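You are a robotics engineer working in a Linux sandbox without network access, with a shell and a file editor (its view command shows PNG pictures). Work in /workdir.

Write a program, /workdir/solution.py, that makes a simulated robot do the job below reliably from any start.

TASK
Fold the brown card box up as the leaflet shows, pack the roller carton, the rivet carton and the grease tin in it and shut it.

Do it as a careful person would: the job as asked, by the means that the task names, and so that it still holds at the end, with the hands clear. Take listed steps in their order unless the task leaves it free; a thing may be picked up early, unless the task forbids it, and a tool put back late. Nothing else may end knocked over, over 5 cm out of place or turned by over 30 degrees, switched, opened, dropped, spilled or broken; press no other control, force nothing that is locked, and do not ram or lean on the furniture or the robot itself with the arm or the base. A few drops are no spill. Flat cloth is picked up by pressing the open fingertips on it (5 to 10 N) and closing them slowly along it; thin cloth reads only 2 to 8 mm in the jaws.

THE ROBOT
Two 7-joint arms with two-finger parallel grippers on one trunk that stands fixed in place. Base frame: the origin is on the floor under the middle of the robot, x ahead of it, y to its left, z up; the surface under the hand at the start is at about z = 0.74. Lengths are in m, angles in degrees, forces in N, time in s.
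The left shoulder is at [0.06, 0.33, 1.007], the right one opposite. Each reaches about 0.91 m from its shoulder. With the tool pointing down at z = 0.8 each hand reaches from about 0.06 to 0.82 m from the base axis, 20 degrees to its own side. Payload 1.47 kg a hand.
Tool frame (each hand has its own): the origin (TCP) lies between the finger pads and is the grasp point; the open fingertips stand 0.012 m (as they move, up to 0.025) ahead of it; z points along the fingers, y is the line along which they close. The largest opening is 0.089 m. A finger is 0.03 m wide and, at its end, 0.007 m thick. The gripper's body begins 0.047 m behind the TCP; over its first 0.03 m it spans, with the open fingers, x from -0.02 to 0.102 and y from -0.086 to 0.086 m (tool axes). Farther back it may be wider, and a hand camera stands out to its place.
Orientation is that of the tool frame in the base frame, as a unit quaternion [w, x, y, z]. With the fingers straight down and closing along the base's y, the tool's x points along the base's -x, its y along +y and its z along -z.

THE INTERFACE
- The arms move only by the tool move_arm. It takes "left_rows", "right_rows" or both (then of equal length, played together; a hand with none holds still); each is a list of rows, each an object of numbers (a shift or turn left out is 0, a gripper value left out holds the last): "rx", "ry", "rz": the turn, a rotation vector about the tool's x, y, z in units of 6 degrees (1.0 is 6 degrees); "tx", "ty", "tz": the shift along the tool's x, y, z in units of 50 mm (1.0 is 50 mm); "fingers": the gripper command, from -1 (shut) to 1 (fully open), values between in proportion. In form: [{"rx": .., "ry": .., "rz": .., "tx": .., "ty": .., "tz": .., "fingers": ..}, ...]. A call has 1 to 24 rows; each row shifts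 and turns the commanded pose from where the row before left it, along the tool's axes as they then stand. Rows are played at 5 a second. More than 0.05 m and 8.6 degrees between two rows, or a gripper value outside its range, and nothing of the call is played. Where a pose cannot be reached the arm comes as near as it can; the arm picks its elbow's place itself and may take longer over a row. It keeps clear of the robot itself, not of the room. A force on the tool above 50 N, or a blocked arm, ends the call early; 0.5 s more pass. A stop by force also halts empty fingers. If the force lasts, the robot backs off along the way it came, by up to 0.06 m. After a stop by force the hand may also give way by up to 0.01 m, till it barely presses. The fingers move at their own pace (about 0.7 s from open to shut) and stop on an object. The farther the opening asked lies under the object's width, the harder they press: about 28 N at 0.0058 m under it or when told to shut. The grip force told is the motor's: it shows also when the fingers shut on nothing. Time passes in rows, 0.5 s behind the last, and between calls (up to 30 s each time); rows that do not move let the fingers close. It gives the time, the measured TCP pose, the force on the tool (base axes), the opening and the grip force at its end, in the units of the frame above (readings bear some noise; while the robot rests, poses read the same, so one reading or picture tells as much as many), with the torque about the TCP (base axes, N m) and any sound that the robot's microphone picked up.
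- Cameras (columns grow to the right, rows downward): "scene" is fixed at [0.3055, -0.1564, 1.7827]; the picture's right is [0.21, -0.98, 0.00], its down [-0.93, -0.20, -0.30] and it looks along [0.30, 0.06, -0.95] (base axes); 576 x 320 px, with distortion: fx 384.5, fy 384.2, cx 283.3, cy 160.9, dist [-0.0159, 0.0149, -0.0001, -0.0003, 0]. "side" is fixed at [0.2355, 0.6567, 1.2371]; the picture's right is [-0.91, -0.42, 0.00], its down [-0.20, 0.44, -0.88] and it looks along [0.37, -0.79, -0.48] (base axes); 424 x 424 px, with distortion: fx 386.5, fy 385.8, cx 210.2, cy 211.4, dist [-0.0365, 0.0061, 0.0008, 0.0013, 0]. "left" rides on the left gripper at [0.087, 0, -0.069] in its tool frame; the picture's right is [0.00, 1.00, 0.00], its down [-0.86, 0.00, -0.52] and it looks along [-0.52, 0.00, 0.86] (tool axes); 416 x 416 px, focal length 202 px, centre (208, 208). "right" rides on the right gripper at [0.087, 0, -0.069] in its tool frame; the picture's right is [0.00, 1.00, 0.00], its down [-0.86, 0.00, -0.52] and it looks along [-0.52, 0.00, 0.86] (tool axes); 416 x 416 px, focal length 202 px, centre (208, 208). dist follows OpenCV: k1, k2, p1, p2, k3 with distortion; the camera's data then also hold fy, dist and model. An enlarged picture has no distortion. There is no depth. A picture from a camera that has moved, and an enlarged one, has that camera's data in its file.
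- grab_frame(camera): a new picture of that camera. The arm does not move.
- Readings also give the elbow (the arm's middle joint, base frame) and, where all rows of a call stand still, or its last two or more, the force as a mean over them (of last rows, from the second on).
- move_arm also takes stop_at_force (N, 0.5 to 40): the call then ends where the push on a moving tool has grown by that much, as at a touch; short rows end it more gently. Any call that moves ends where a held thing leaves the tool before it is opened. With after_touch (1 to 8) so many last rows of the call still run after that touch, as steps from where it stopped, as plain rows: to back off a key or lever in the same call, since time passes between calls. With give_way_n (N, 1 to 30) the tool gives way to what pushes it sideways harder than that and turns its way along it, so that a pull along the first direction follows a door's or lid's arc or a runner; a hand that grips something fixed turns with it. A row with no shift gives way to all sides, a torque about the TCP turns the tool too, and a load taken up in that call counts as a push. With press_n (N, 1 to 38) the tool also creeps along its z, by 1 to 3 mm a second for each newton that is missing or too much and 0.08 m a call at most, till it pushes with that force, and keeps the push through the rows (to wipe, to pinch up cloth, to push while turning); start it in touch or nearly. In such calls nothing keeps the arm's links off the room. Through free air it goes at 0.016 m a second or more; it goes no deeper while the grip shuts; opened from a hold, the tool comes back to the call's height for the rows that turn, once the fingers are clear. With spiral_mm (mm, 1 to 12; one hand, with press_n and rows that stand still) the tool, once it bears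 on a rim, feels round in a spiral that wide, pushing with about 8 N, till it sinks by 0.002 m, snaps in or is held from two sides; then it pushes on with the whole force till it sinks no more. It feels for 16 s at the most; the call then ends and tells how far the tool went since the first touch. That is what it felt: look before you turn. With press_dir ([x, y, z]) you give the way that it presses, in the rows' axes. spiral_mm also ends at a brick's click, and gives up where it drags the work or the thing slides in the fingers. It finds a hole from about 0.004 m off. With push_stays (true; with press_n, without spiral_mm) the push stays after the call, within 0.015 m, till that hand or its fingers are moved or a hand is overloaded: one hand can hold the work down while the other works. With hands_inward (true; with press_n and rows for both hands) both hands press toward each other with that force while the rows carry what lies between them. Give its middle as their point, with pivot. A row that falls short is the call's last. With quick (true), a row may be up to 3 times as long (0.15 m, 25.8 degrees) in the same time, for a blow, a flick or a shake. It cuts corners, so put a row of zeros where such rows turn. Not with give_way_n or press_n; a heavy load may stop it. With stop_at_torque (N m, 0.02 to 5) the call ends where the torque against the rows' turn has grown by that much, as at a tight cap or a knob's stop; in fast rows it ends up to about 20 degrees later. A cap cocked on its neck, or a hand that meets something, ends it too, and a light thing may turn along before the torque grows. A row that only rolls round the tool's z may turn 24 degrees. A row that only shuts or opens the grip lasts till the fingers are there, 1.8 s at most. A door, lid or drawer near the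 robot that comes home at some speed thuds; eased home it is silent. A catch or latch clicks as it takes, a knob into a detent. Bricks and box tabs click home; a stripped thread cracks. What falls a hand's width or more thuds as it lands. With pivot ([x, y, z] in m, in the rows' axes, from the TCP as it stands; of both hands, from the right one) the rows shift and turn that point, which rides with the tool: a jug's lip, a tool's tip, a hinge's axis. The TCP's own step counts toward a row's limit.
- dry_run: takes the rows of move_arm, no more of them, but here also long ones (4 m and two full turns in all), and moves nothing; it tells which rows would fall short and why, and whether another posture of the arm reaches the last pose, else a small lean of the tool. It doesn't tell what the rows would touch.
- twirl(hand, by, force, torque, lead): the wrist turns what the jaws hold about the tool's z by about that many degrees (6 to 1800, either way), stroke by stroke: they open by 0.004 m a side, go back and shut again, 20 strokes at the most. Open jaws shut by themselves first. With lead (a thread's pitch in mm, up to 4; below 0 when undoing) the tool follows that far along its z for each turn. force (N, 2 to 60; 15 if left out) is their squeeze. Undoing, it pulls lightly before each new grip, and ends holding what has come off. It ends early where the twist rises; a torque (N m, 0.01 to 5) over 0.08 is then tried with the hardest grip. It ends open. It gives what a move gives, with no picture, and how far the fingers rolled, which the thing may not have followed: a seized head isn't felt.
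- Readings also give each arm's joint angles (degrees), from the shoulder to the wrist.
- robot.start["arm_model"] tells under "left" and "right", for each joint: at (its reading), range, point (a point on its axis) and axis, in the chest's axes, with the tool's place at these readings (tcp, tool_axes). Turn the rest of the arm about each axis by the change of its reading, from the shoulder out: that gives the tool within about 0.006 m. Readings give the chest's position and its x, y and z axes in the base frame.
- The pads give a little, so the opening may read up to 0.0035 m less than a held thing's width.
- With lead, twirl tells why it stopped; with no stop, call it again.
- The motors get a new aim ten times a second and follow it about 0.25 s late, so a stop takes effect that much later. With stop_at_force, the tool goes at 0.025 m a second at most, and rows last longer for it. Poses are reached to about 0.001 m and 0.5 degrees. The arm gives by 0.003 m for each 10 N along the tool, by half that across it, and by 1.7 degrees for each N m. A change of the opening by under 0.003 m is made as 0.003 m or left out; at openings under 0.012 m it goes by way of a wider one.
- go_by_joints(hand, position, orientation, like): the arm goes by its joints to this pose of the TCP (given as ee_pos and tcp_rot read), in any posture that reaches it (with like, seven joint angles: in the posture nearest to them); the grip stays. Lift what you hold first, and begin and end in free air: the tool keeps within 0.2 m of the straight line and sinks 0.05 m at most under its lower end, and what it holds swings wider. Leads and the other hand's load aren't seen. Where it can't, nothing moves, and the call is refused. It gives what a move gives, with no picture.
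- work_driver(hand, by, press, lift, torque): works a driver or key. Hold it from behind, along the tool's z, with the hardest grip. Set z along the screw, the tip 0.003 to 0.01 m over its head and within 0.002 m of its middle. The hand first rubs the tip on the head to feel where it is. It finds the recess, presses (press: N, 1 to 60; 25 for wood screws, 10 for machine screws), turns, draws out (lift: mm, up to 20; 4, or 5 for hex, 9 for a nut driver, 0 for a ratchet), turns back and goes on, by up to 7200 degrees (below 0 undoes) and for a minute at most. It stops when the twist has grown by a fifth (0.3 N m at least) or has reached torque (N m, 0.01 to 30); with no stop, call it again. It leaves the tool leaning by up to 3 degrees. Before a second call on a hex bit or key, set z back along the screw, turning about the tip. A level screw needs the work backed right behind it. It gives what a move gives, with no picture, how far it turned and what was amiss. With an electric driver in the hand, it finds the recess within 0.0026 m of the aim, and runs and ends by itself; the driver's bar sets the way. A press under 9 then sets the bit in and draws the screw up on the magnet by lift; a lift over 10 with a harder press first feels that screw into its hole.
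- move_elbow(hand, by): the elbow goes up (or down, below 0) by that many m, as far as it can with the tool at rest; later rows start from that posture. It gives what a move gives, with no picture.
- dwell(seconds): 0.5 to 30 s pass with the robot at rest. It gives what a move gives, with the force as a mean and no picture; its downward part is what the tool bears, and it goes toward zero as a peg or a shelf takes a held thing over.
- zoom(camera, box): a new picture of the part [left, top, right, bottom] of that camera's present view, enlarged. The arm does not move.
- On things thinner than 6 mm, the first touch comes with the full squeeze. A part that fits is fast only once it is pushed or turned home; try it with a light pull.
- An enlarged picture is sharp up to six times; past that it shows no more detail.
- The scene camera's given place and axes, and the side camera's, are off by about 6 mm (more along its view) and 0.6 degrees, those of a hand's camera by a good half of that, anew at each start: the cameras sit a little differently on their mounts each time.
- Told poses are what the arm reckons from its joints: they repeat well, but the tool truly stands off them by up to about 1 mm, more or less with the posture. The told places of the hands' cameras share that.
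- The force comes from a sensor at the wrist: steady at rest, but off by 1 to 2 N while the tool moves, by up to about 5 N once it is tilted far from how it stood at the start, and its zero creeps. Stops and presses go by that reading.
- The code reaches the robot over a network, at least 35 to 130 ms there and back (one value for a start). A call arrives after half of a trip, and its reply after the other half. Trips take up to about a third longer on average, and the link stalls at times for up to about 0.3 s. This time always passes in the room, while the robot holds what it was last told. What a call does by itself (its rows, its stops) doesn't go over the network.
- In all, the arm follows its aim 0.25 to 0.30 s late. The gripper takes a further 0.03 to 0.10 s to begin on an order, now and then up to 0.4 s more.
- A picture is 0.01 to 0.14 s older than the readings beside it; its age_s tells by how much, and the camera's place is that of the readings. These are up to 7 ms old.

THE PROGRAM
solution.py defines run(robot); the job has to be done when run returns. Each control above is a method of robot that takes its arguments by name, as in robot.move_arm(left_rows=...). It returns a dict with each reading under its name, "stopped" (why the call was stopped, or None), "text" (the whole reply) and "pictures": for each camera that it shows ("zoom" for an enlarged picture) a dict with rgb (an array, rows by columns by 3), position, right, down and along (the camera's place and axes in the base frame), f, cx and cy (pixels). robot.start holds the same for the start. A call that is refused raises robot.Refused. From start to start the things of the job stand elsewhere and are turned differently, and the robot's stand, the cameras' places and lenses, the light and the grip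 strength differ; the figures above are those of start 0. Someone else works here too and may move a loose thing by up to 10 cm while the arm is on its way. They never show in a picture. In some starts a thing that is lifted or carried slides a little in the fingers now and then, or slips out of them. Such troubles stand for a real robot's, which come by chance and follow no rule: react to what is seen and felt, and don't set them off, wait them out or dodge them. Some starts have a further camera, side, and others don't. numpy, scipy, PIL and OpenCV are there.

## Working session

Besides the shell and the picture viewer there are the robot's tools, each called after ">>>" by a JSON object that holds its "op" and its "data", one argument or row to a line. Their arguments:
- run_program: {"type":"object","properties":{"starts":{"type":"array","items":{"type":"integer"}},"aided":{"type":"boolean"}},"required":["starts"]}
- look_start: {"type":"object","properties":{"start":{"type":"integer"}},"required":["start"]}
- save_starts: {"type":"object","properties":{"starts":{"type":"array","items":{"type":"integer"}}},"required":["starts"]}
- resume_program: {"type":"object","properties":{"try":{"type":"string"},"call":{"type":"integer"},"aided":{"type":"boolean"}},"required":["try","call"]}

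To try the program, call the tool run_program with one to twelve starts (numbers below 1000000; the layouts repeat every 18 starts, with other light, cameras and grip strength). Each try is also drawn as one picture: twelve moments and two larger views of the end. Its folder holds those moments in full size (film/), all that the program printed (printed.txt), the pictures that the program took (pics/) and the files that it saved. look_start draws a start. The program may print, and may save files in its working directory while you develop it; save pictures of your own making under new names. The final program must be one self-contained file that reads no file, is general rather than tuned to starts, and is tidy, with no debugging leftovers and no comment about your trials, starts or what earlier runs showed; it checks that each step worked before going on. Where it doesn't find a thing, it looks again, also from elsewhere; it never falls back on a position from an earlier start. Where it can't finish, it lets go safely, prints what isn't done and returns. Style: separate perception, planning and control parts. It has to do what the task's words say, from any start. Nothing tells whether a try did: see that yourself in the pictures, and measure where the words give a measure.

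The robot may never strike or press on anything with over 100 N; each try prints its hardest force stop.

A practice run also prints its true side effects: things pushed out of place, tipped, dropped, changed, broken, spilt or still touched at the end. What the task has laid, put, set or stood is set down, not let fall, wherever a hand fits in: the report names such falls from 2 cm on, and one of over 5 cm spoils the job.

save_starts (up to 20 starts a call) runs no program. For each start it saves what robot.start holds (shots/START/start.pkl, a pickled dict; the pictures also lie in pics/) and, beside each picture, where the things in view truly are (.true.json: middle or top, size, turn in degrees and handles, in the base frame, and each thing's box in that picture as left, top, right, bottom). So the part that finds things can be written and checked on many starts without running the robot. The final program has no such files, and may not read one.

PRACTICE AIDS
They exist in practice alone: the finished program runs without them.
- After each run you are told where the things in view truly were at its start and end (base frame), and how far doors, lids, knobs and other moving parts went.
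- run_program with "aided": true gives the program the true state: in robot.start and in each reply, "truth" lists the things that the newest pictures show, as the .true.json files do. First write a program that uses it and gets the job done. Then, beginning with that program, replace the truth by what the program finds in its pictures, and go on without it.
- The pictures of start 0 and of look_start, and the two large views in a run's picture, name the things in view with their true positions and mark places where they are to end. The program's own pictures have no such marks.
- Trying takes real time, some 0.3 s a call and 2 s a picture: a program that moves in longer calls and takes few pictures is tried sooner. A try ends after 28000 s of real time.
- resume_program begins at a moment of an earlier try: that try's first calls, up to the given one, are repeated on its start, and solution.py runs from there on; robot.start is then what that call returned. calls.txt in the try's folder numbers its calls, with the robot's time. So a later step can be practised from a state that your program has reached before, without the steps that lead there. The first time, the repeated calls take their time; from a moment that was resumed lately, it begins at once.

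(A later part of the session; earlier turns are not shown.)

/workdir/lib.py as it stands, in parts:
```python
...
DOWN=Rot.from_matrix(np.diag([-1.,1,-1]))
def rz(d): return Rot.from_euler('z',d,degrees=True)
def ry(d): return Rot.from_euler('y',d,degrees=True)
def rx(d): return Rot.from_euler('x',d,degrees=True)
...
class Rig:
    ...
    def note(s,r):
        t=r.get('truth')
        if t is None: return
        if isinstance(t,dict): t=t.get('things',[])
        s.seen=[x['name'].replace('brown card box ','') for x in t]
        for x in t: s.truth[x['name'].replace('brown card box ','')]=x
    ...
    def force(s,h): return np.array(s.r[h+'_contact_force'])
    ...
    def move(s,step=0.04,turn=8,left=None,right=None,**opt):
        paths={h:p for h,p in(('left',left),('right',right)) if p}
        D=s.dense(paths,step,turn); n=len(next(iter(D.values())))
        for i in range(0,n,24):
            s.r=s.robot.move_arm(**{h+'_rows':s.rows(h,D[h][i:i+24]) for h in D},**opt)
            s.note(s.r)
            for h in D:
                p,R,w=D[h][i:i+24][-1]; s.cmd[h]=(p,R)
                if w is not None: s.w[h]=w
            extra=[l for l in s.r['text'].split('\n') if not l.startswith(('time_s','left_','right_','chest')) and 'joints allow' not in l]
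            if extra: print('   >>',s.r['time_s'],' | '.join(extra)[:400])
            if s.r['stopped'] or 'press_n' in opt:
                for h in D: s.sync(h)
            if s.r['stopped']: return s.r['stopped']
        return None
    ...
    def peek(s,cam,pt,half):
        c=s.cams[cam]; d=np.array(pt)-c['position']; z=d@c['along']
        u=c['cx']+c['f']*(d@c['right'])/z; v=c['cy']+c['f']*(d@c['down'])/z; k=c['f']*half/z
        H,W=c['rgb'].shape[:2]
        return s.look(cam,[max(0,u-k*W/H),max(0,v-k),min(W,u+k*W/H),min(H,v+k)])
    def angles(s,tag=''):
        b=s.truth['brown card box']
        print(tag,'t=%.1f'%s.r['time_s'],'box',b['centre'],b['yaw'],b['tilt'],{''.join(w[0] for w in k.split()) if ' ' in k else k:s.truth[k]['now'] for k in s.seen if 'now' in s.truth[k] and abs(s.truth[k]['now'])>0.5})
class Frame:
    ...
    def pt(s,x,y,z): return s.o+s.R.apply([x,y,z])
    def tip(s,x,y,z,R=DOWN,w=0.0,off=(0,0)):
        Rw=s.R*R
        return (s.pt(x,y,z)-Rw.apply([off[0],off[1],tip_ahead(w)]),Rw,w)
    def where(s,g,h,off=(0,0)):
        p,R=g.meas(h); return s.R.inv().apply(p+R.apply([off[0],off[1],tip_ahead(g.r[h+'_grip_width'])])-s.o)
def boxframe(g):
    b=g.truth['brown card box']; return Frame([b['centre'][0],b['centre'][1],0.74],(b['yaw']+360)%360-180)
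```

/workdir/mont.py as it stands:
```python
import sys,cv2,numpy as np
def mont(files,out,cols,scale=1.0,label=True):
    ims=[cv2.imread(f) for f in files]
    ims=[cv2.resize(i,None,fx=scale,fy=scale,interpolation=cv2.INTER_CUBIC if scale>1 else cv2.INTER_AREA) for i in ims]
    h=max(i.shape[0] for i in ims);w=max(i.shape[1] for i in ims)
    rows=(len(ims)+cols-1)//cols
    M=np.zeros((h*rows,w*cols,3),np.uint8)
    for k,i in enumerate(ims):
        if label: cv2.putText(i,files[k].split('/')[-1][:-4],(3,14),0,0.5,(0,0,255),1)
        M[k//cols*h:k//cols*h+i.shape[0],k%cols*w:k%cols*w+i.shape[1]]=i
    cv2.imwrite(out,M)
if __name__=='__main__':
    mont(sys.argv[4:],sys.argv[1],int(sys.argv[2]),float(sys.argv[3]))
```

View /workdir/v/a.png

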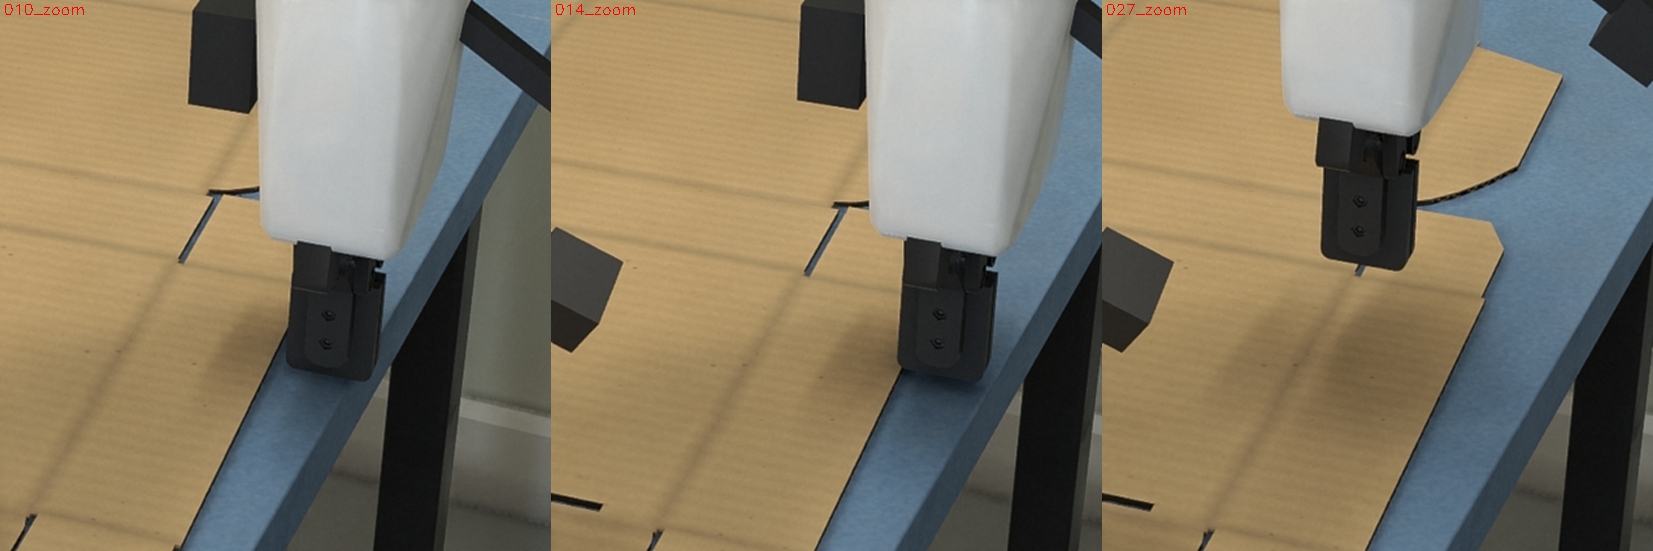

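View /workdir/runs/003_start0/film.png

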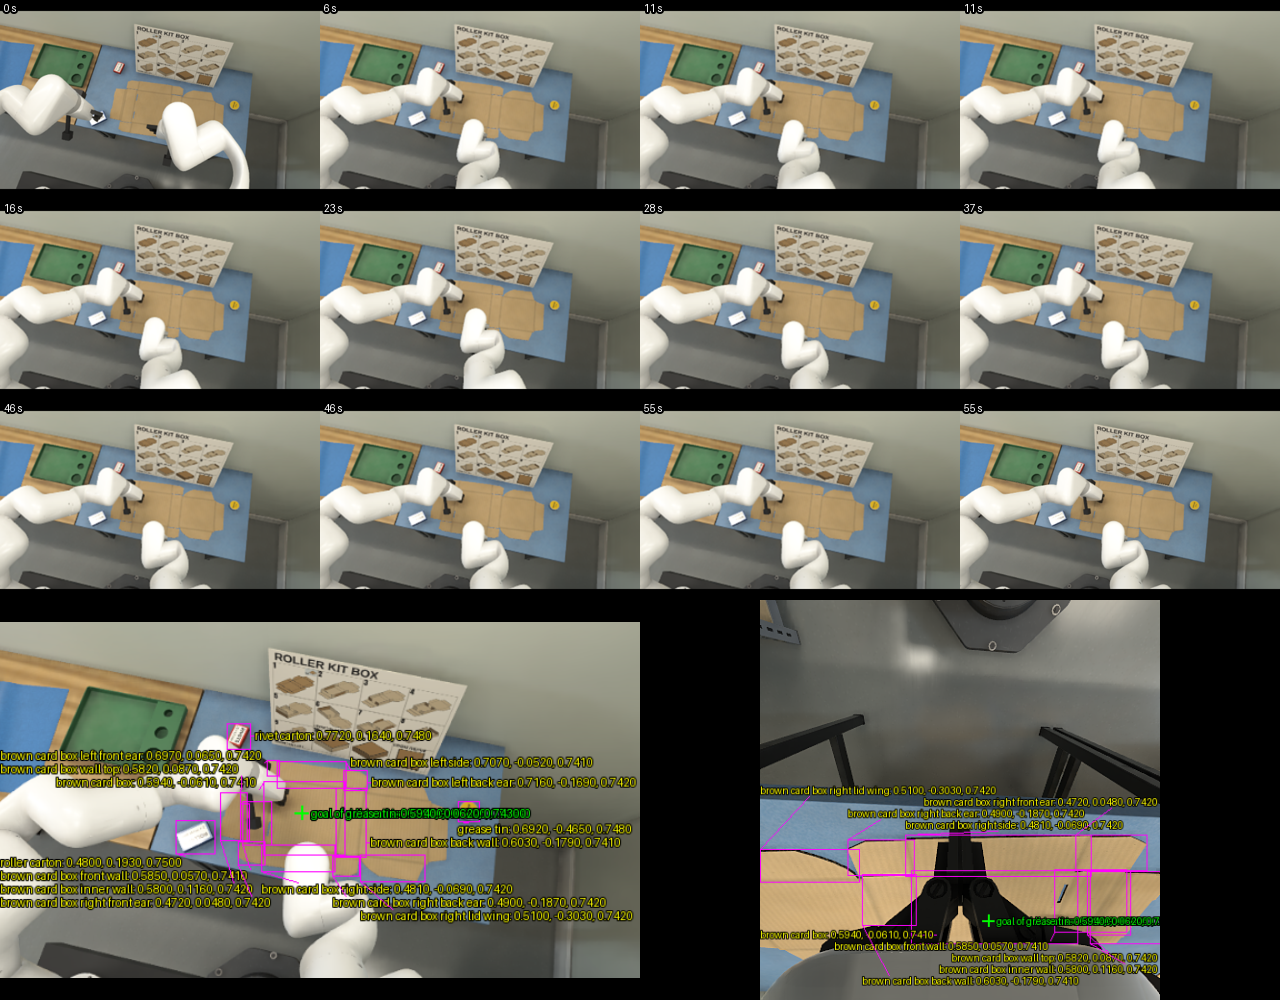

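```bash
cd /workdir; cat > exp.py <<'E'
def run(robot):
    g=Rig(robot); g.cams=robot.start['pictures']; B=boxframe(g)
    def st(tag,h='right',off=(0,0)): print(tag,B.where(g,h,off),'F',B.R.inv().apply(g.force(h)).round(1))
    def pd(h,d): return [float(a) for a in g.cmd[h][1].inv().apply(B.R.apply(d))]
    RL=rx(-25)*DOWN
    RR=ry(-10)*rz(90)*DOWN
    W=0.0889
    off=(0,W/2)
    print(RR.as_matrix())
    g.move(right=[B.tip(-0.12,-0.2,0.2,rz(-a)*DOWN,W) for a in (0,90,180,270)])
    print(g.r['right_joint angles'])
    g.move(left=[B.tip(0.03,0.06,0.08,RL),B.tip(0.03,0.06,0.015,RL)],right=[B.tip(-0.146,-0.04,0.1,RR,W,off),B.tip(-0.146,-0.04,0.015,RR,W,off)])
    st('L','left'); st('R',off=off)
    g.move(left=[B.tip(0.03,0.06,-0.005,RL)],stop_at_force=3,step=0.002); st('Ltouch','left')
    p,R=g.cmd['left']
    g.move(left=[(p,R,0)]*5,press_n=20,push_stays=True,press_dir=pd('left',[0,0,-1])); st('Lpress','left')
    g.peek('side',B.pt(-0.14,-0.04,0.03),0.1); g.angles()
    g.move(right=[B.tip(-0.146,-0.04,-0.005,RR,W,off)],stop_at_force=2,step=0.002); st('Rtouch',off=off); st('L','left')
    z=B.where(g,'right',off)[2]
    g.move(right=[B.tip(-0.146,-0.04,z+0.0003,RR,W,off)]); st('R+',off=off)
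    g.move(right=[g.cmd['right']+(W,)]*8,press_n=6,press_dir=pd('right',[1,0,0])); st('edge',off=off)
    g.peek('side',B.pt(-0.14,-0.04,0.03),0.1); g.angles()
    x=B.where(g,'right',off)[0]
    r=0.052; x0=x+r
    for a in (5,15,30):
        t=np.radians(a)
        g.move(right=[B.tip(x0-r*np.cos(t),-0.04,z+r*np.sin(t),RR,W,off)],step=0.002,press_n=6,press_dir=pd('right',[1,0,0])); st('arc%d'%a,off=off)
        g.peek('side',B.pt(-0.11,-0.04,0.03),0.1); g.angles()
    for x,z in ((-0.115,0.025),(-0.10,0.03),(-0.089,0.035)):
        g.move(right=[B.tip(x,-0.04,z,RR,W,off)],step=0.003); st('push',off=off)
        g.peek('side',B.pt(-0.11,-0.04,0.03),0.1); g.angles()
    g.move(right=[B.tip(-0.13,-0.04,0.035,RR,W,off)],step=0.01)
    for i in range(3):
        g.peek('side',B.pt(-0.11,-0.04,0.03),0.1); g.angles('rel')
        g.r=robot.dwell(seconds=8)
E
cat lib.py exp.py > solution.py
```

```text
(no output)
```

>>> {"op": "run_program", "data": {
  "starts": [0],
  "aided": true
}}

```text
start 0: the program ran to its end; ended at 61 s after 29 calls; force stops 0; side effects: kitbox is still touched; picture: runs/004_start0/film.png
truly, at the start (base frame, m): brown card box middle [0.591, -0.059, 0.741], turned -176.0 degrees; roller carton middle [0.48, 0.193, 0.75], turned 129.0 degrees; brown card box inside top [0.591, -0.061, 0.743], turned -176.0 degrees; rivet carton middle [0.772, 0.164, 0.748], turned 171.0 degrees; grease tin middle [0.692, -0.465, 0.748], turned -8.0 degrees; brown card box right back ear middle [0.487, -0.185, 0.741], turned to 0.0 degrees (shut 90.0, open 0.0); brown card box right front ear middle [0.469, 0.05, 0.741], turned to -0.0 degrees (shut 90.0, open 0.0); brown card box inner wall middle [0.577, 0.118, 0.741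], turned to -0.0 degrees (shut 90.0, open 0.0); brown card box right side middle [0.478, -0.068, 0.741], turned to 0.0 degrees (shut 90.0, open 0.0); brown card box wall top middle [0.58, 0.089, 0.741], turned to -0.0 degrees (shut 90.0, open 0.0); brown card box front wall middle [0.582, 0.059, 0.741], turned to -0.0 degrees (shut 90.0, open 0.0); brown card box right lid wing middle [0.506, -0.301, 0.741], turned to 0.0 degrees (shut 90.0, open 0.0); brown card box back wall middle [0.599, -0.177, 0.741], turned to -0.0 degrees (shut 90.0, open 0.0); brown card box lid middle [0.608, -0.29, 0.741], turned to 0.0 degrees (shut 90.0, open 0.0); brown card box left front ear middle [0.695, 0.066, 0.741], turned to -0.0 degrees (shut 90.0, open 0.0); brown card box left back ear middle [0.712, -0.168, 0.741], turned to 0.0 degrees (shut 90.0, open 0.0)
truly, at the end (base frame, m): brown card box middle [0.594, -0.061, 0.741], turned -176.0 degrees; roller carton middle [0.48, 0.193, 0.75], turned 129.0 degrees; brown card box inside top [0.594, -0.063, 0.743], turned -176.0 degrees; rivet carton middle [0.772, 0.164, 0.748], turned 171.0 degrees; grease tin middle [0.692, -0.465, 0.748], turned -8.0 degrees; brown card box front wall middle [0.585, 0.057, 0.741], turned to 0.0 degrees (shut 90.0, open 0.0); brown card box right side middle [0.481, -0.069, 0.741], turned to 0.0 degrees (shut 90.0, open 0.0); brown card box wall top middle [0.583, 0.087, 0.742], turned to -0.0 degrees (shut 90.0, open 0.0); brown card box left front ear middle [0.698, 0.064, 0.742], turned to 0.0 degrees (shut 90.0, open 0.0); brown card box right back ear middle [0.49, -0.186, 0.742], turned to 0.1 degrees (shut 90.0, open 0.0); brown card box left side middle [0.707, -0.053, 0.742],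 turned to 0.0 degrees (shut 90.0, open 0.0); brown card box inner wall middle [0.581, 0.116, 0.742], turned to -0.0 degrees (shut 90.0, open 0.0); brown card box back wall middle [0.602, -0.179, 0.741], turned to 0.0 degrees (shut 90.0, open 0.0); brown card box right front ear middle [0.473, 0.048, 0.742], turned to 0.0 degrees (shut 90.0, open 0.0); brown card box right lid wing middle [0.508, -0.302, 0.742], turned to 0.0 degrees (shut 90.0, open 0.0); brown card box left back ear middle [0.715, -0.17, 0.742], turned to 0.0 degrees (shut 90.0, open 0.0)
truly, parts that move: brown card box right back ear turns from 90 (shut) to 0 (open) degrees: 0 at the start, 0 to 0.1 on the way, 0.1 at the end; brown card box right front ear turns from 90 (shut) to 0 (open) degrees: -0 at the start, -0 to -0 on the way, 0 at the end; brown card box inner wall turns from 90 (shut) to 0 (open) degrees: -0 at the start, -0 to -0 on the way, -0 at the end; brown card box right side turns from 90 (shut) to 0 (open) degrees: 0 at the start, 0 to 0 on the way, 0 at the end; brown card box wall top turns from 90 (shut) to 0 (open) degrees: -0 at the start, -0 to -0 on the way, -0 at the end; brown card box front wall turns from 90 (shut) to 0 (open) degrees: -0 at the start, -0 to -0 on the way, 0 at the end; brown card box right lid wing turns from 90 (shut) to 0 (open) degrees: 0 at the start, 0 to 0 on the way, 0 at the end; brown card box back wall turns from 90 (shut) to 0 (open) degrees: -0 at the start, -0 to -0 on the way, 0 at the end
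[[-0.     -0.9848  0.1736]
 [-1.      0.     -0.    ]
 [-0.     -0.1736 -0.9848]]
[46.2, -8.2, -36.5, 126.6, -5.7, 60.1, 98.9]
L [0.0305 0.0603 0.015 ] F [ 0.5  0.1 -0.2]
R [-0.1461 -0.0406  0.0145] F [ 0.1  0.3 -0.2]
   >> 14.9 stopped in row 7 (left hand): the force on the tool changed by as much as was asked; the commanded pose now lies on the row's line, as far along as the tool got
Ltouch [0.0307 0.0606 0.0049] F [0.  0.  0.8]
Lpress [0.0331 0.059  0.0034] F [-5.8  4.3 19.9]
 t=16.6 box [0.593, -0.06, 0.741] -176.0 0 {}
   >> 19.2 stopped in row 9 (right hand): the force on the tool changed by as much as was asked; the commanded pose now lies on the row's line, as far along as the tool got
Rtouch [-0.1464 -0.0406  0.0007] F [0.2 0.2 0.2]
L [0.0332 0.0589 0.0034] F [-5.3  4.1 19.7]
R+ [-0.1456 -0.0405  0.0009] F [-0.1  0.1  0. ]
edge [-0.1308 -0.0392  0.0031] F [-2.5  0.3  3.9]
 t=22.2 box [0.593, -0.061, 0.741] -176.0 0 {}
arc5 [-0.1282 -0.0412  0.0036] F [0.5 0.7 1. ]
 t=23.4 box [0.593, -0.061, 0.741] -176.0 0 {}
arc15 [-0.1131 -0.0397  0.0131] F [ 0.8 -0.3  0.3]
 t=25.4 box [0.593, -0.061, 0.741] -176.0 0 {}
arc30 [-0.1005 -0.0407  0.027 ] F [-0.2  0.5 -0.1]
 t=27.9 box [0.593, -0.061, 0.741] -176.0 0 {}
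push [-0.1146 -0.0391  0.0249] F [0.5 0.8 0.2]
 t=29.6 box [0.593, -0.061, 0.741] -176.0 0 {}
push [-0.0999 -0.039   0.0296] F [0.2 0.3 0.3]
 t=31.8 box [0.593, -0.061, 0.741] -176.0 0 {}
push [-0.0891 -0.0389  0.0352] F [ 0.2  0.7 -0.3]
 t=33.5 box [0.594, -0.061, 0.741] -176.0 0 {}
rel t=35.3 box [0.594, -0.061, 0.741] -176.0 0 {}
rel t=44.0 box [0.594, -0.061, 0.741] -176.0 0 {}
rel t=52.7 box [0.594, -0.061, 0.741] -176.0 0 {}
```

```bash
cd /workdir; P=runs/004_start0/pics; python3 mont.py v/a.png 3 1.3 $(ls $P/*zoom.png | sed -n '1p;2p;3p')
```

```text
(no output)
```

View /workdir/v/a.png

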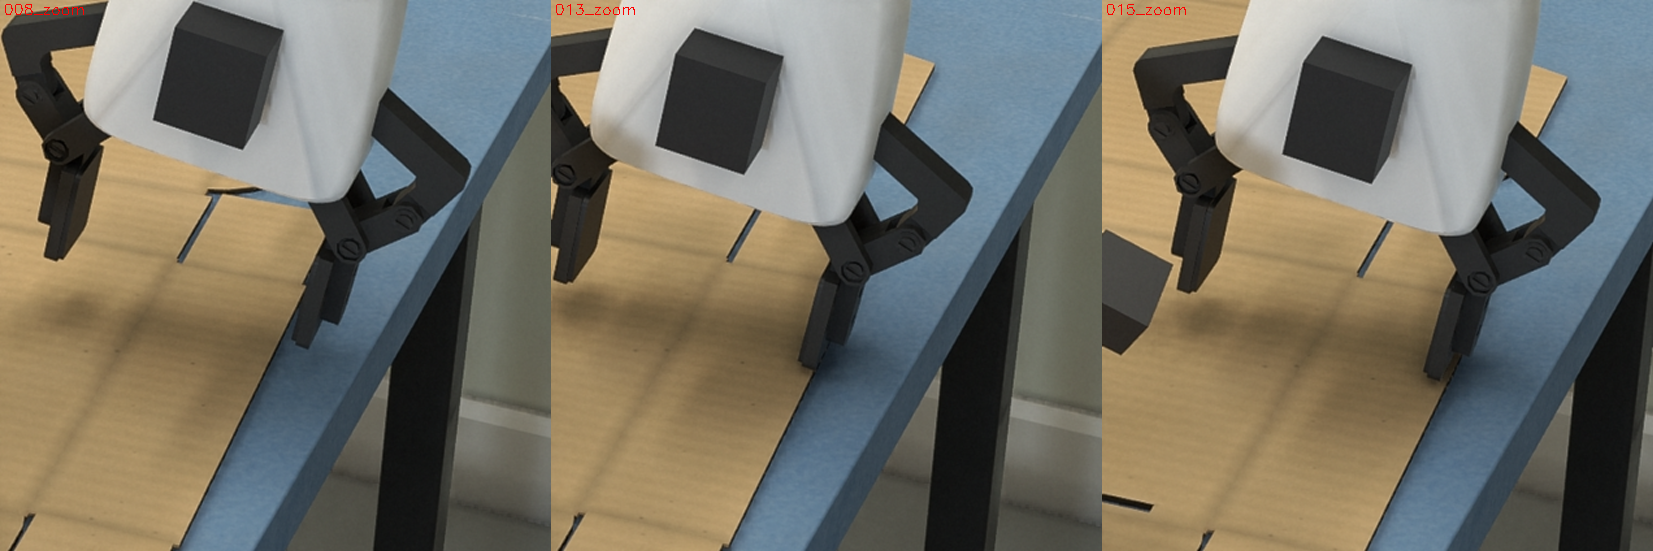

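```bash
cd /workdir; cat > exp.py <<'E'
def run(robot):
    g=Rig(robot); g.cams=robot.start['pictures']; B=boxframe(g)
    def F(h='right'): return B.R.inv().apply(g.force(h)).round(1)
    def st(tag,h='right',off=(0,0)): print(tag,(B.where(g,h,off)*1000).round(1),'F',F(h))
    def pd(h,d): return [float(a) for a in g.cmd[h][1].inv().apply(B.R.apply(d))]
    RL=rx(-25)*DOWN
    W=0.0889
    g.move(left=[B.tip(0.03,0.06,0.08,RL),B.tip(0.03,0.06,0.015,RL)],right=[B.tip(-0.16,-0.04,0.1),B.tip(-0.16,-0.04,0.03)])
    g.move(left=[B.tip(0.03,0.06,-0.005,RL)],stop_at_force=3,step=0.002)
    p,R=g.cmd['left']
    g.move(left=[(p,R,0)]*5,press_n=20,push_stays=True,press_dir=pd('left',[0,0,-1])); st('Lpress','left')
    def trial(name,RR,w,off):
        nonlocal B
        g.peek('side',B.pt(-0.14,-0.04,0.03),0.06); B=boxframe(g)
        print('==',name)
        g.move(right=[B.tip(-0.145,-0.04,0.07,RR,w,off),B.tip(-0.145,-0.04,0.008,RR,w,off)])
        g.move(right=[B.tip(-0.145,-0.04,-0.005,RR,w,off)],stop_at_force=2,step=0.002)
        z=B.where(g,'right',off)[2]; st('touch',off=off)
        x=-0.1415
        while x<-0.134:
            g.move(right=[B.tip(x,-0.04,z,RR,w,off)]); st(' x=%.1f'%(x*1000),off=off)
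            if F()[0]<-4: break
            x+=0.0007
        r=0.052
        for a in (3,8,15):
            t=np.radians(a)
            g.move(right=[B.tip(x+r-r*np.cos(t),-0.04,z+r*np.sin(t),RR,w,off)],step=0.001); st(' arc%d'%a,off=off)
            g.angles()
        g.peek('side',B.pt(-0.14,-0.04,0.03),0.06); g.angles()
        g.move(right=[B.tip(-0.15,-0.04,0.02,RR,w,off),B.tip(-0.15,-0.04,0.07,RR,w,off)]); g.angles('rel')
    trial('narrow',DOWN,0,(-0.015,0))
    g.move(right=[B.tip(-0.12,-0.2,0.2,rz(-a)*DOWN,0) for a in (0,90,180,270)])
    trial('outer0',rz(90)*DOWN,0,(0,-0.007))
    trial('outer+5',ry(5)*rz(90)*DOWN,0,(0,-0.007))
    trial('pad3',ry(-2.5)*rz(90)*DOWN,W,(0,W/2))
E
cat lib.py exp.py > solution.py
```

```text
(no output)
```

>>> {"op": "run_program", "data": {
  "starts": [0],
  "aided": true
}}

```text
start 0: the program ran to its end; ended at 82 s after 67 calls; force stops 0; side effects: kitbox is still touched; picture: runs/005_start0/film.png
truly, at the start (base frame, m): brown card box middle [0.591, -0.059, 0.741], turned -176.0 degrees; roller carton middle [0.48, 0.193, 0.75], turned 129.0 degrees; brown card box inside top [0.591, -0.061, 0.743], turned -176.0 degrees; rivet carton middle [0.772, 0.164, 0.748], turned 171.0 degrees; grease tin middle [0.692, -0.465, 0.748], turned -8.0 degrees; brown card box right back ear middle [0.487, -0.185, 0.741], turned to 0.0 degrees (shut 90.0, open 0.0); brown card box right front ear middle [0.469, 0.05, 0.741], turned to -0.0 degrees (shut 90.0, open 0.0); brown card box inner wall middle [0.577, 0.118, 0.741], turned to -0.0 degrees (shut 90.0, open 0.0); brown card box right side middle [0.478, -0.068, 0.741], turned to 0.0 degrees (shut 90.0, open 0.0); brown card box wall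 top middle [0.58, 0.089, 0.741], turned to -0.0 degrees (shut 90.0, open 0.0); brown card box front wall middle [0.582, 0.059, 0.741], turned to -0.0 degrees (shut 90.0, open 0.0); brown card box right lid wing middle [0.506, -0.301, 0.741], turned to 0.0 degrees (shut 90.0, open 0.0); brown card box back wall middle [0.599, -0.177, 0.741], turned to -0.0 degrees (shut 90.0, open 0.0); brown card box lid middle [0.608, -0.29, 0.741], turned to 0.0 degrees (shut 90.0, open 0.0); brown card box left front ear middle [0.695, 0.066, 0.741], turned to -0.0 degrees (shut 90.0, open 0.0); brown card box left back ear middle [0.712, -0.168, 0.741], turned to 0.0 degrees (shut 90.0, open 0.0)
truly, at the end (base frame, m): brown card box middle [0.597, -0.061, 0.741], turned -175.0 degrees; roller carton middle [0.48, 0.193, 0.75], turned 129.0 degrees; brown card box inside top [0.597, -0.063, 0.743], turned -175.0 degrees; rivet carton middle [0.772, 0.164, 0.748], turned 171.0 degrees; grease tin middle [0.692, -0.465, 0.748], turned -8.0 degrees; brown card box front wall middle [0.587, 0.057, 0.741], turned to 0.0 degrees (shut 90.0, open 0.0); brown card box wall top middle [0.584, 0.086, 0.742], turned to -0.0 degrees (shut 90.0, open 0.0); brown card box right side middle [0.484, -0.071, 0.742], turned to 0.3 degrees (shut 90.0, open 0.0); brown card box left front ear middle [0.699, 0.065, 0.742], turned to 0.0 degrees (shut 90.0, open 0.0); brown card box left side middle [0.709, -0.052, 0.741], turned to 0.0 degrees (shut 90.0, open 0.0); brown card box right back ear middle [0.494, -0.188, 0.742], turned to 0.0 degrees (shut 90.0, open 0.0); brown card box inner wall middle [0.582, 0.116, 0.742], turned to -0.0 degrees (shut 90.0, open 0.0); brown card box right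 front ear middle [0.474, 0.046, 0.742], turned to 0.0 degrees (shut 90.0, open 0.0); brown card box back wall middle [0.607, -0.179, 0.741], turned to 0.0 degrees (shut 90.0, open 0.0); brown card box left back ear middle [0.719, -0.169, 0.742], turned to 0.0 degrees (shut 90.0, open 0.0); brown card box right lid wing middle [0.514, -0.304, 0.742], turned to 0.0 degrees (shut 90.0, open 0.0)
truly, parts that move: brown card box right back ear turns from 90 (shut) to 0 (open) degrees: 0 at the start, 0 to 0 on the way, 0 at the end; brown card box right front ear turns from 90 (shut) to 0 (open) degrees: -0 at the start, -0 to -0 on the way, 0 at the end; brown card box inner wall turns from 90 (shut) to 0 (open) degrees: -0 at the start, -0 to -0 on the way, -0 at the end; brown card box right side turns from 90 (shut) to 0 (open) degrees: 0 at the start, 0 to 6.1 on the way, 0.3 at the end; brown card box wall top turns from 90 (shut) to 0 (open) degrees: -0 at the start, -0 to -0 on the way, -0 at the end; brown card box front wall turns from 90 (shut) to 0 (open) degrees: -0 at the start, -0 to -0 on the way, 0 at the end; brown card box right lid wing turns from 90 (shut) to 0 (open) degrees: 0 at the start, 0 to 0 on the way, 0 at the end; brown card box back wall turns from 90 (shut) to 0 (open) degrees: -0 at the start, -0 to -0 on the way, 0 at the end
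.2] F [-1.7  1.4  0. ]
 x=-137.3 [-138.2  -40.3   -0.3] F [-3.8  0.3  0.9]
 x=-136.6 [-138.1  -40.3   -0.3] F [-4.2  0.2  1.2]
 arc3 [-138.   -40.5    1. ] F [-3.   0.7 -0.9]
 t=46.1 box [0.595, -0.061, 0.741] -176.0 0 {'rs': 2.3}
 arc8 [-135.2  -40.5    7.2] F [ 0.   0.5 -0.3]
 t=47.9 box [0.596, -0.061, 0.741] -175.0 0 {'rs': 0.7}
 arc15 [-134.3  -40.9   13.2] F [0.1 0.3 0.2]
 t=49.9 box [0.596, -0.061, 0.741] -175.0 0 {'rs': 0.7}
 t=49.9 box [0.596, -0.061, 0.741] -175.0 0 {'rs': 0.7}
rel t=51.3 box [0.596, -0.061, 0.741] -175.0 0 {'rs': 0.7}
== outer+5
   >> 54.5 stopped in row 7 (right hand): the force on the tool changed by as much as was asked; the commanded pose now lies on the row's line, as far along as the tool got
touch [-144.7  -40.2   -0.6] F [0.  0.2 0.2]
 x=-141.5 [-140.8  -39.8   -0.1] F [-0.1  0.4  0.2]
 x=-140.8 [-141.   -40.    -0.3] F [-0.2  0.5  0. ]
 x=-140.1 [-140.   -40.2   -0.5] F [-1.1  0.5  0.3]
 x=-139.4 [-139.8  -40.2   -0.5] F [-2.3 -0.1  0.2]
 x=-138.7 [-139.6  -40.3   -0.5] F [-4.  -0.7  0.7]
 x=-138.0 [-139.6  -40.3   -0.5] F [-4.1 -0.6  0.8]
 arc3 [-139.6  -40.3    0.9] F [-3.  -0.  -0.5]
 t=61.0 box [0.596, -0.061, 0.741] -175.0 0 {'rs': 2.2}
 arc8 [-137.4  -39.9    6.6] F [-0.1  0.6 -0.2]
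 t=62.7 box [0.596, -0.061, 0.741] -175.0 0 {'rs': 0.7}
 arc15 [-136.4  -40.5   12.6] F [-0.2  0.5  0. ]
 t=64.7 box [0.596, -0.061, 0.741] -175.0 0 {'rs': 0.7}
 t=64.7 box [0.596, -0.061, 0.741] -175.0 0 {'rs': 0.7}
rel t=66.2 box [0.596, -0.061, 0.741] -175.0 0 {'rs': 0.7}
== pad3
   >> 69.7 stopped in row 6 (right hand): the force on the tool changed by as much as was asked; the commanded pose now lies on the row's line, as far along as the tool got
touch [-145.1  -39.5    0.1] F [0.3 0.5 0.1]
 x=-141.5 [-141.   -40.3    0.3] F [0.6 0.9 0.1]
 x=-140.8 [-140.8  -40.5   -0. ] F [1.1 1.  1.6]
 x=-140.1 [-140.3  -40.4    0.2] F [0.2 0.7 0.3]
 x=-139.4 [-140.1  -40.3    0.1] F [-1.3  0.3  0.1]
 x=-138.7 [-140.   -40.3    0.1] F [-3.4 -0.1  0.5]
 x=-138.0 [-139.9  -40.3    0.1] F [-3.3  0.1  0.6]
 x=-137.3 [-139.5  -40.5    0. ] F [-5.   0.8  1.5]
 arc3 [-139.4  -40.7    1.4] F [-4.6 -0.6 -0.7]
 t=76.9 box [0.596, -0.061, 0.741] -175.0 0 {'rs': 2.4}
 arc8 [-138.9  -40.8    4.9] F [-4.4 -0.9 -1.6]
 t=78.6 box [0.596, -0.061, 0.741] -175.0 0 {'rs': 6.1}
 arc15 [-135.6  -40.3   13.5] F [0.  0.5 0. ]
 t=80.6 box [0.597, -0.061, 0.741] -175.0 0 {}
 t=80.6 box [0.597, -0.061, 0.741] -175.0 0 {}
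rel t=82.0 box [0.597, -0.061, 0.741] -175.0 0 {}
```

```bash
cd /workdir; grep -v '>>' runs/005_start0/printed.txt | head -32
```

```text
Lpress [32.8 58.2  3.2] F [-5.9  4.6 20.4]
== narrow
touch [-145.2  -40.4   -0.1] F [0.  0.5 0. ]
 x=-141.5 [-141.   -41.    -0.2] F [ 0.1  0.4 -0.1]
 x=-140.8 [-140.9  -40.9   -0.1] F [ 0.1  0.4 -0.2]
 x=-140.1 [-139.9  -40.1   -0. ] F [ 0.1  0.3 -0.1]
 x=-139.4 [-139.7  -40.2    0.1] F [-0.2  0.4  0. ]
 x=-138.7 [-139.6  -40.1   -0.2] F [-2.3 -0.4  1.7]
 x=-138.0 [-139.5  -40.1   -0.2] F [-3.7 -0.9  1. ]
 x=-137.3 [-138.4  -41.    -0.4] F [-3.8 -1.   0.6]
 x=-136.6 [-138.4  -41.    -0.4] F [-3.6 -1.1  0.7]
 x=-135.9 [-138.   -41.    -0.4] F [-5.5 -1.5  1.5]
 arc3 [-137.4  -41.5    0.4] F [-4.3 -1.2 -1.1]
 t=19.0 box [0.595, -0.061, 0.741] -176.0 0 {'rs': 0.9}
 arc8 [-134.4  -40.1    6.5] F [0.1 0.5 0.2]
 t=20.6 box [0.595, -0.061, 0.741] -176.0 0 {'rs': 1.2}
 arc15 [-133.2  -40.7   13.3] F [-0.3  0.4 -0.2]
 t=22.7 box [0.595, -0.061, 0.741] -176.0 0 {'rs': 1.2}
 t=22.7 box [0.595, -0.061, 0.741] -176.0 0 {'rs': 1.2}
rel t=24.1 box [0.595, -0.061, 0.741] -176.0 0 {'rs': 1.2}
== outer0
touch [-144.9  -40.2   -0.2] F [-0.2  0.7  0. ]
 x=-141.5 [-140.5  -40.4    0.4] F [ 0.   0.4 -0.1]
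 x=-140.8 [-140.6  -40.4    0.4] F [0.  0.5 0.2]
 x=-140.1 [-139.6  -40.     0.1] F [0.1 0.3 0. ]
 x=-139.4 [-138.8  -39.7    0.1] F [ 0.1  0.2 -0.2]
 x=-138.7 [-138.9  -39.7    0.1] F [ 0.   0.4 -0.3]
 x=-138.0 [-138.5  -39.9   -0.2] F [-1.7  1.4  0. ]
 x=-137.3 [-138.2  -40.3   -0.3] F [-3.8  0.3  0.9]
 x=-136.6 [-138.1  -40.3   -0.3] F [-4.2  0.2  1.2]
 arc3 [-138.   -40.5    1. ] F [-3.   0.7 -0.9]
 t=46.1 box [0.595, -0.061, 0.741] -176.0 0 {'rs': 2.3}
```

```bash
cd /workdir; python3 - <<'E'
s=open('lib.py').read()
s=s.replace("and 'joints allow' not in l]","and 'joints allow' not in l and 'as much as was asked' not in l]")
open('lib.py','w').write(s)
E
cat > exp.py <<'E'
def run(robot):
    g=Rig(robot); g.cams=robot.start['pictures']; B=boxframe(g)
    def F(h='right'): return B.R.inv().apply(g.force(h)).round(1)
    def st(tag,h='right',off=(0,0)): print(tag,(B.where(g,h,off)*1000).round(1),'F',F(h),end=' ')
    def pd(h,d): return [float(a) for a in g.cmd[h][1].inv().apply(B.R.apply(d))]
    RL=rx(-20)*DOWN
    W=0.0889
    g.move(right=[B.tip(-0.12,-0.2,0.2,rz(-a)*DOWN,0) for a in (0,90,180,270)])
    g.move(left=[B.tip(0.05,0.0,0.08,RL),B.tip(0.05,0.0,0.015,RL)])
    g.move(left=[B.tip(0.05,0.0,-0.005,RL)],stop_at_force=3,step=0.002)
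    p,R=g.cmd['left']
    g.move(left=[(p,R,0)]*5,press_n=30,push_stays=True,press_dir=pd('left',[0,0,-1])); st('Lpress','left')
    def trial(name,RR,w,off,Y,sgn=1):
        nonlocal B
        g.peek('side',B.pt(-0.14,Y,0.03),0.06); B=boxframe(g)
        print('==',name)
        g.move(right=[B.tip(-0.145,Y,0.07,RR,w,off),B.tip(-0.145,Y,0.008,RR,w,off)])
        g.move(right=[B.tip(-0.145,Y,-0.005,RR,w,off)],stop_at_force=2,step=0.002)
        z=B.where(g,'right',off)[2]; st('touch',off=off)
        g.move(right=[B.tip(-0.134,Y,z-0.0003,RR,w,off)],stop_at_force=3,step=0.001); st('edge',off=off)
        g.move(right=[g.cmd['right']+(w,)]*4,press_n=10,press_dir=pd('right',[1,0,0])); st('pre',off=off); print()
        r=0.052; a0=0
        for a in (4,8,12,18,25,35,45):
            p,R=g.cmd['right']; t0,t=np.radians([a0,a]); a0=a
            g.move(right=[(p+B.R.apply([r*(np.cos(t0)-np.cos(t)),0,r*(np.sin(t)-np.sin(t0))]),R,w)],step=0.001,press_n=10,press_dir=pd('right',[1,0,0])); st(' arc%d'%a,off=off)
            g.angles()
            if F()[0]>-2: break
        g.peek('side',B.pt(-0.14,Y,0.03),0.06); g.angles()
        g.move(right=[B.tip(-0.15,Y,0.03,RR,w,off),B.tip(-0.15,Y,0.07,RR,w,off)]); g.angles('rel')
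        g.r=robot.dwell(seconds=10); g.note(g.r); g.angles('rel')
    trial('outer',ry(3)*rz(90)*DOWN,0,(0,-0.007),-0.01)
    if g.truth['right side']['now']<3: trial('pad3',ry(-2.5)*rz(90)*DOWN,W,(0,W/2),-0.01)
E
cat lib.py exp.py > solution.py
```

```text
(no output)
```

>>> {"op": "run_program", "data": {
  "starts": [0],
  "aided": true
}}

```text
start 0: the program ran to its end; ended at 46 s after 19 calls; force stops 0; side effects: kitbox is still touched; picture: runs/006_start0/film.png
truly, at the start (base frame, m): brown card box middle [0.591, -0.059, 0.741], turned -176.0 degrees; roller carton middle [0.48, 0.193, 0.75], turned 129.0 degrees; brown card box inside top [0.591, -0.061, 0.743], turned -176.0 degrees; rivet carton middle [0.772, 0.164, 0.748], turned 171.0 degrees; grease tin middle [0.692, -0.465, 0.748], turned -8.0 degrees; brown card box right back ear middle [0.487, -0.185, 0.741], turned to 0.0 degrees (shut 90.0, open 0.0); brown card box right front ear middle [0.469, 0.05, 0.741], turned to -0.0 degrees (shut 90.0, open 0.0); brown card box inner wall middle [0.577, 0.118, 0.741], turned to -0.0 degrees (shut 90.0, open 0.0); brown card box right side middle [0.478, -0.068, 0.741], turned to 0.0 degrees (shut 90.0, open 0.0); brown card box wall top middle [0.58, 0.089, 0.741], turned to -0.0 degrees (shut 90.0, open 0.0); brown card box front wall middle [0.582, 0.059, 0.741], turned to -0.0 degrees (shut 90.0, open 0.0); brown card box right lid wing middle [0.506, -0.301, 0.741], turned to 0.0 degrees (shut 90.0, open 0.0); brown card box back wall middle [0.599, -0.177, 0.741], turned to -0.0 degrees (shut 90.0, open 0.0); brown card box lid middle [0.608, -0.29, 0.741], turned to 0.0 degrees (shut 90.0, open 0.0);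 brown card box left front ear middle [0.695, 0.066, 0.741], turned to -0.0 degrees (shut 90.0, open 0.0); brown card box left back ear middle [0.712, -0.168, 0.741], turned to 0.0 degrees (shut 90.0, open 0.0)
truly, at the end (base frame, m): brown card box middle [0.6, -0.062, 0.741], turned -176.0 degrees; roller carton middle [0.48, 0.193, 0.75], turned 129.0 degrees; brown card box inside top [0.6, -0.064, 0.743], turned -176.0 degrees; rivet carton middle [0.772, 0.164, 0.748], turned 171.0 degrees; grease tin middle [0.692, -0.465, 0.748], turned -8.0 degrees; brown card box left side middle [0.713, -0.054, 0.741], turned to 0.1 degrees (shut 90.0, open 0.0); brown card box right side middle [0.487, -0.07, 0.744], turned to 5.2 degrees (shut 90.0, open 0.0); brown card box front wall middle [0.591, 0.056, 0.742], turned to 0.0 degrees (shut 90.0, open 0.0); brown card box left front ear middle [0.704, 0.063, 0.742], turned to 0.0 degrees (shut 90.0, open 0.0); brown card box back wall middle [0.608, -0.18, 0.741], turned to 0.1 degrees (shut 90.0, open 0.0); brown card box left back ear middle [0.721, -0.172, 0.742], turned to 0.1 degrees (shut 90.0, open 0.0); brown card box right back ear middle [0.495, -0.188, 0.744], turned to 0.1 degrees (shut 90.0, open 0.0); brown card box wall top middle [0.589, 0.085, 0.742], turned to -0.0 degrees (shut 90.0, open 0.0); brown card box right front ear middle [0.479, 0.047, 0.744], turned to -0.0 degrees (shut 90.0, open 0.0); brown card box inner wall middle [0.587, 0.115, 0.742], turned to -0.0 degrees (shut 90.0, open 0.0); leaflet middle [0.832, -0.14, 0.887], turned -90.0 degrees
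truly, parts that move: brown card box right back ear turns from 90 (shut) to 0 (open) degrees: 0 at the start, 0 to 0.1 on the way, 0.1 at the end; brown card box right front ear turns from 90 (shut) to 0 (open) degrees: -0 at the start, -0 to -0 on the way, -0 at the end; brown card box inner wall turns from 90 (shut) to 0 (open) degrees: -0 at the start, -0 to -0 on the way, -0 at the end; brown card box right side turns from 90 (shut) to 0 (open) degrees: 0 at the start, 0 to 19.6 on the way, 5.2 at the end; brown card box wall top turns from 90 (shut) to 0 (open) degrees: -0 at the start, -0 to -0 on the way, -0 at the end; brown card box front wall turns from 90 (shut) to 0 (open) degrees: -0 at the start, -0 to -0 on the way, 0 at the end; brown card box right lid wing turns from 90 (shut) to 0 (open) degrees: 0 at the start, 0 to 0 on the way, 0 at the end; brown card box back wall turns from 90 (shut) to 0 (open) degrees: -0 at the start, -0 to 0.1 on the way, 0.1 at the end
Lpress [54.6 -3.   3.1] F [-8.5  6.7 28. ] == outer
touch [-146.2   -9.7   -0.5] F [1.  0.6 1.6] edge [-146.6  -10.4   -0.4] F [0.  0.1 0. ] pre [-137.1   -9.8   -0.6] F [-6.5 -0.3  2.7] 
 arc4 [-135.7  -10.3    0.1] F [-7.5 -0.4 -0.4]  t=24.4 box [0.597, -0.062, 0.741] -176.0 0 {'rs': 0.8}
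 arc8 [-134.4  -10.9    3.1] F [-8.4 -0.4 -0.6]  t=25.8 box [0.598, -0.062, 0.741] -176.0 0 {'rs': 3.9}
 arc12 [-132.8  -10.6    6.1] F [-10.3  -1.7  -1.2]  t=27.3 box [0.599, -0.062, 0.741] -176.0 0 {'rs': 7.3}
 arc18 [-131.8  -11.    10.8] F [-10.   -0.2  -1.7]  t=29.1 box [0.599, -0.062, 0.741] -176.0 0 {'rs': 12.5}
 arc25 [-129.2  -11.3   17.4] F [-10.6  -1.5  -0.9]  t=31.2 box [0.6, -0.062, 0.741] -176.0 0 {'rs': 19.6}
 arc35 [-111.8  -10.6   29.7] F [-0.1  0.5  0. ]  t=33.8 box [0.6, -0.062, 0.741] -176.0 0 {'rs': 5.2}
 t=33.8 box [0.6, -0.062, 0.741] -176.0 0 {'rs': 5.2}
rel t=35.8 box [0.6, -0.062, 0.741] -176.0 0 {'rs': 5.2}
rel t=46.4 box [0.6, -0.062, 0.741] -176.0 0 {'rs': 5.2}
```

```bash
cd /workdir; cat > exp.py <<'E'
def run(robot):
    g=Rig(robot); g.cams=robot.start['pictures']; B=boxframe(g)
    def F(h='right'): return B.R.inv().apply(g.force(h)).round(1)
    def st(tag,h='right',off=(0,0)): print(tag,(B.where(g,h,off)*1000).round(1),'F',F(h),end=' ')
    def pd(h,d): return [float(a) for a in g.cmd[h][1].inv().apply(B.R.apply(d))]
    RL=rx(-25)*DOWN
    W=0.0889
    g.move(right=[B.tip(-0.12,-0.2,0.2,rz(-a)*DOWN,0) for a in (0,90,180,270)])
    g.move(left=[B.tip(0.06,0.03,0.08,RL),B.tip(0.06,0.03,0.015,RL)])
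    g.move(left=[B.tip(0.06,0.03,-0.005,RL)],stop_at_force=3,step=0.002)
    p,R=g.cmd['left']
    g.move(left=[(p,R,0)]*5,press_n=25,push_stays=True,press_dir=pd('left',[0,0,-1])); st('Lpress','left')
    def trial(name,RR,w,off,Y,N):
        nonlocal B
        g.peek('side',B.pt(-0.14,Y,0.03),0.06); B=boxframe(g)
        print('==',name)
        g.move(right=[B.tip(-0.145,Y,0.07,RR,w,off),B.tip(-0.145,Y,0.008,RR,w,off)])
        g.move(right=[B.tip(-0.145,Y,-0.005,RR,w,off)],stop_at_force=2,step=0.002)
        z=B.where(g,'right',off)[2]; st('touch',off=off)
        g.move(right=[B.tip(-0.1385,Y,z,RR,w,off)],step=0.001); st('edge',off=off)
        g.move(right=[g.cmd['right']+(w,)]*4,press_n=N,press_dir=pd('right',[1,0,0])); st('pre',off=off); print()
        r=0.052; a0=0
        for a in (8,18,25,35,45):
            p,R=g.cmd['right']; t0,t=np.radians([a0,a]); a0=a
            g.move(right=[(p+B.R.apply([r*(np.cos(t0)-np.cos(t)),0,r*(np.sin(t)-np.sin(t0))]),R,w)],step=0.001,press_n=N,press_dir=pd('right',[1,0,0])); st(' arc%d'%a,off=off)
            g.angles()
            if F()[0]>-2: break
        g.peek('side',B.pt(-0.14,Y,0.03),0.06); g.angles()
        g.move(right=[B.tip(-0.15,Y,0.03,RR,w,off),B.tip(-0.15,Y,0.07,RR,w,off)]); g.angles('rel')
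    Y=-0.01
    trial('pad3',ry(-2.5)*rz(90)*DOWN,W,(0,W/2),Y,8)
    B=boxframe(g)
    RR=ry(-10)*rz(90)*DOWN; off=(0,-0.007)
    a=g.truth['right side']['now']
    g.move(right=[B.tip(-0.155,Y,0.07,RR,0,off),B.tip(-0.155,Y,0.003,RR,0,off)])
    def at(a,r=0.042):
        t=np.radians(a); return B.tip(-0.0873-r*np.cos(t)-0.0015*np.sin(t),Y,0.0015+r*np.sin(t)-0.0015*np.cos(t),RR,0,off)
    g.move(right=[B.tip(-0.0873-0.052*np.cos(np.radians(a)),Y,0.003,RR,0,off)],step=0.003); st('in',off=off); g.angles()
    for a in (30,45,60):
        t=np.radians(a)
        g.move(right=[B.tip(-0.0873-0.052*np.cos(t)+0.001,Y,0.052*np.sin(t)-0.008,RR,0,off)],step=0.003); st('a%d'%a,off=off); g.angles()
    for a in (75,90,100,110,120,135):
        g.move(right=[at(a)],step=0.003); st('a%d'%a,off=off); g.angles()
        if a>=90:
            g.move(right=[at(a-35)],step=0.005); st('   back',off=off); g.angles()
    g.peek('side',B.pt(-0.1,Y,0.03),0.1)
    g.r=robot.dwell(seconds=30); g.note(g.r); g.angles('rel')
E
cat lib.py exp.py > solution.py
```

```text
(no output)
```

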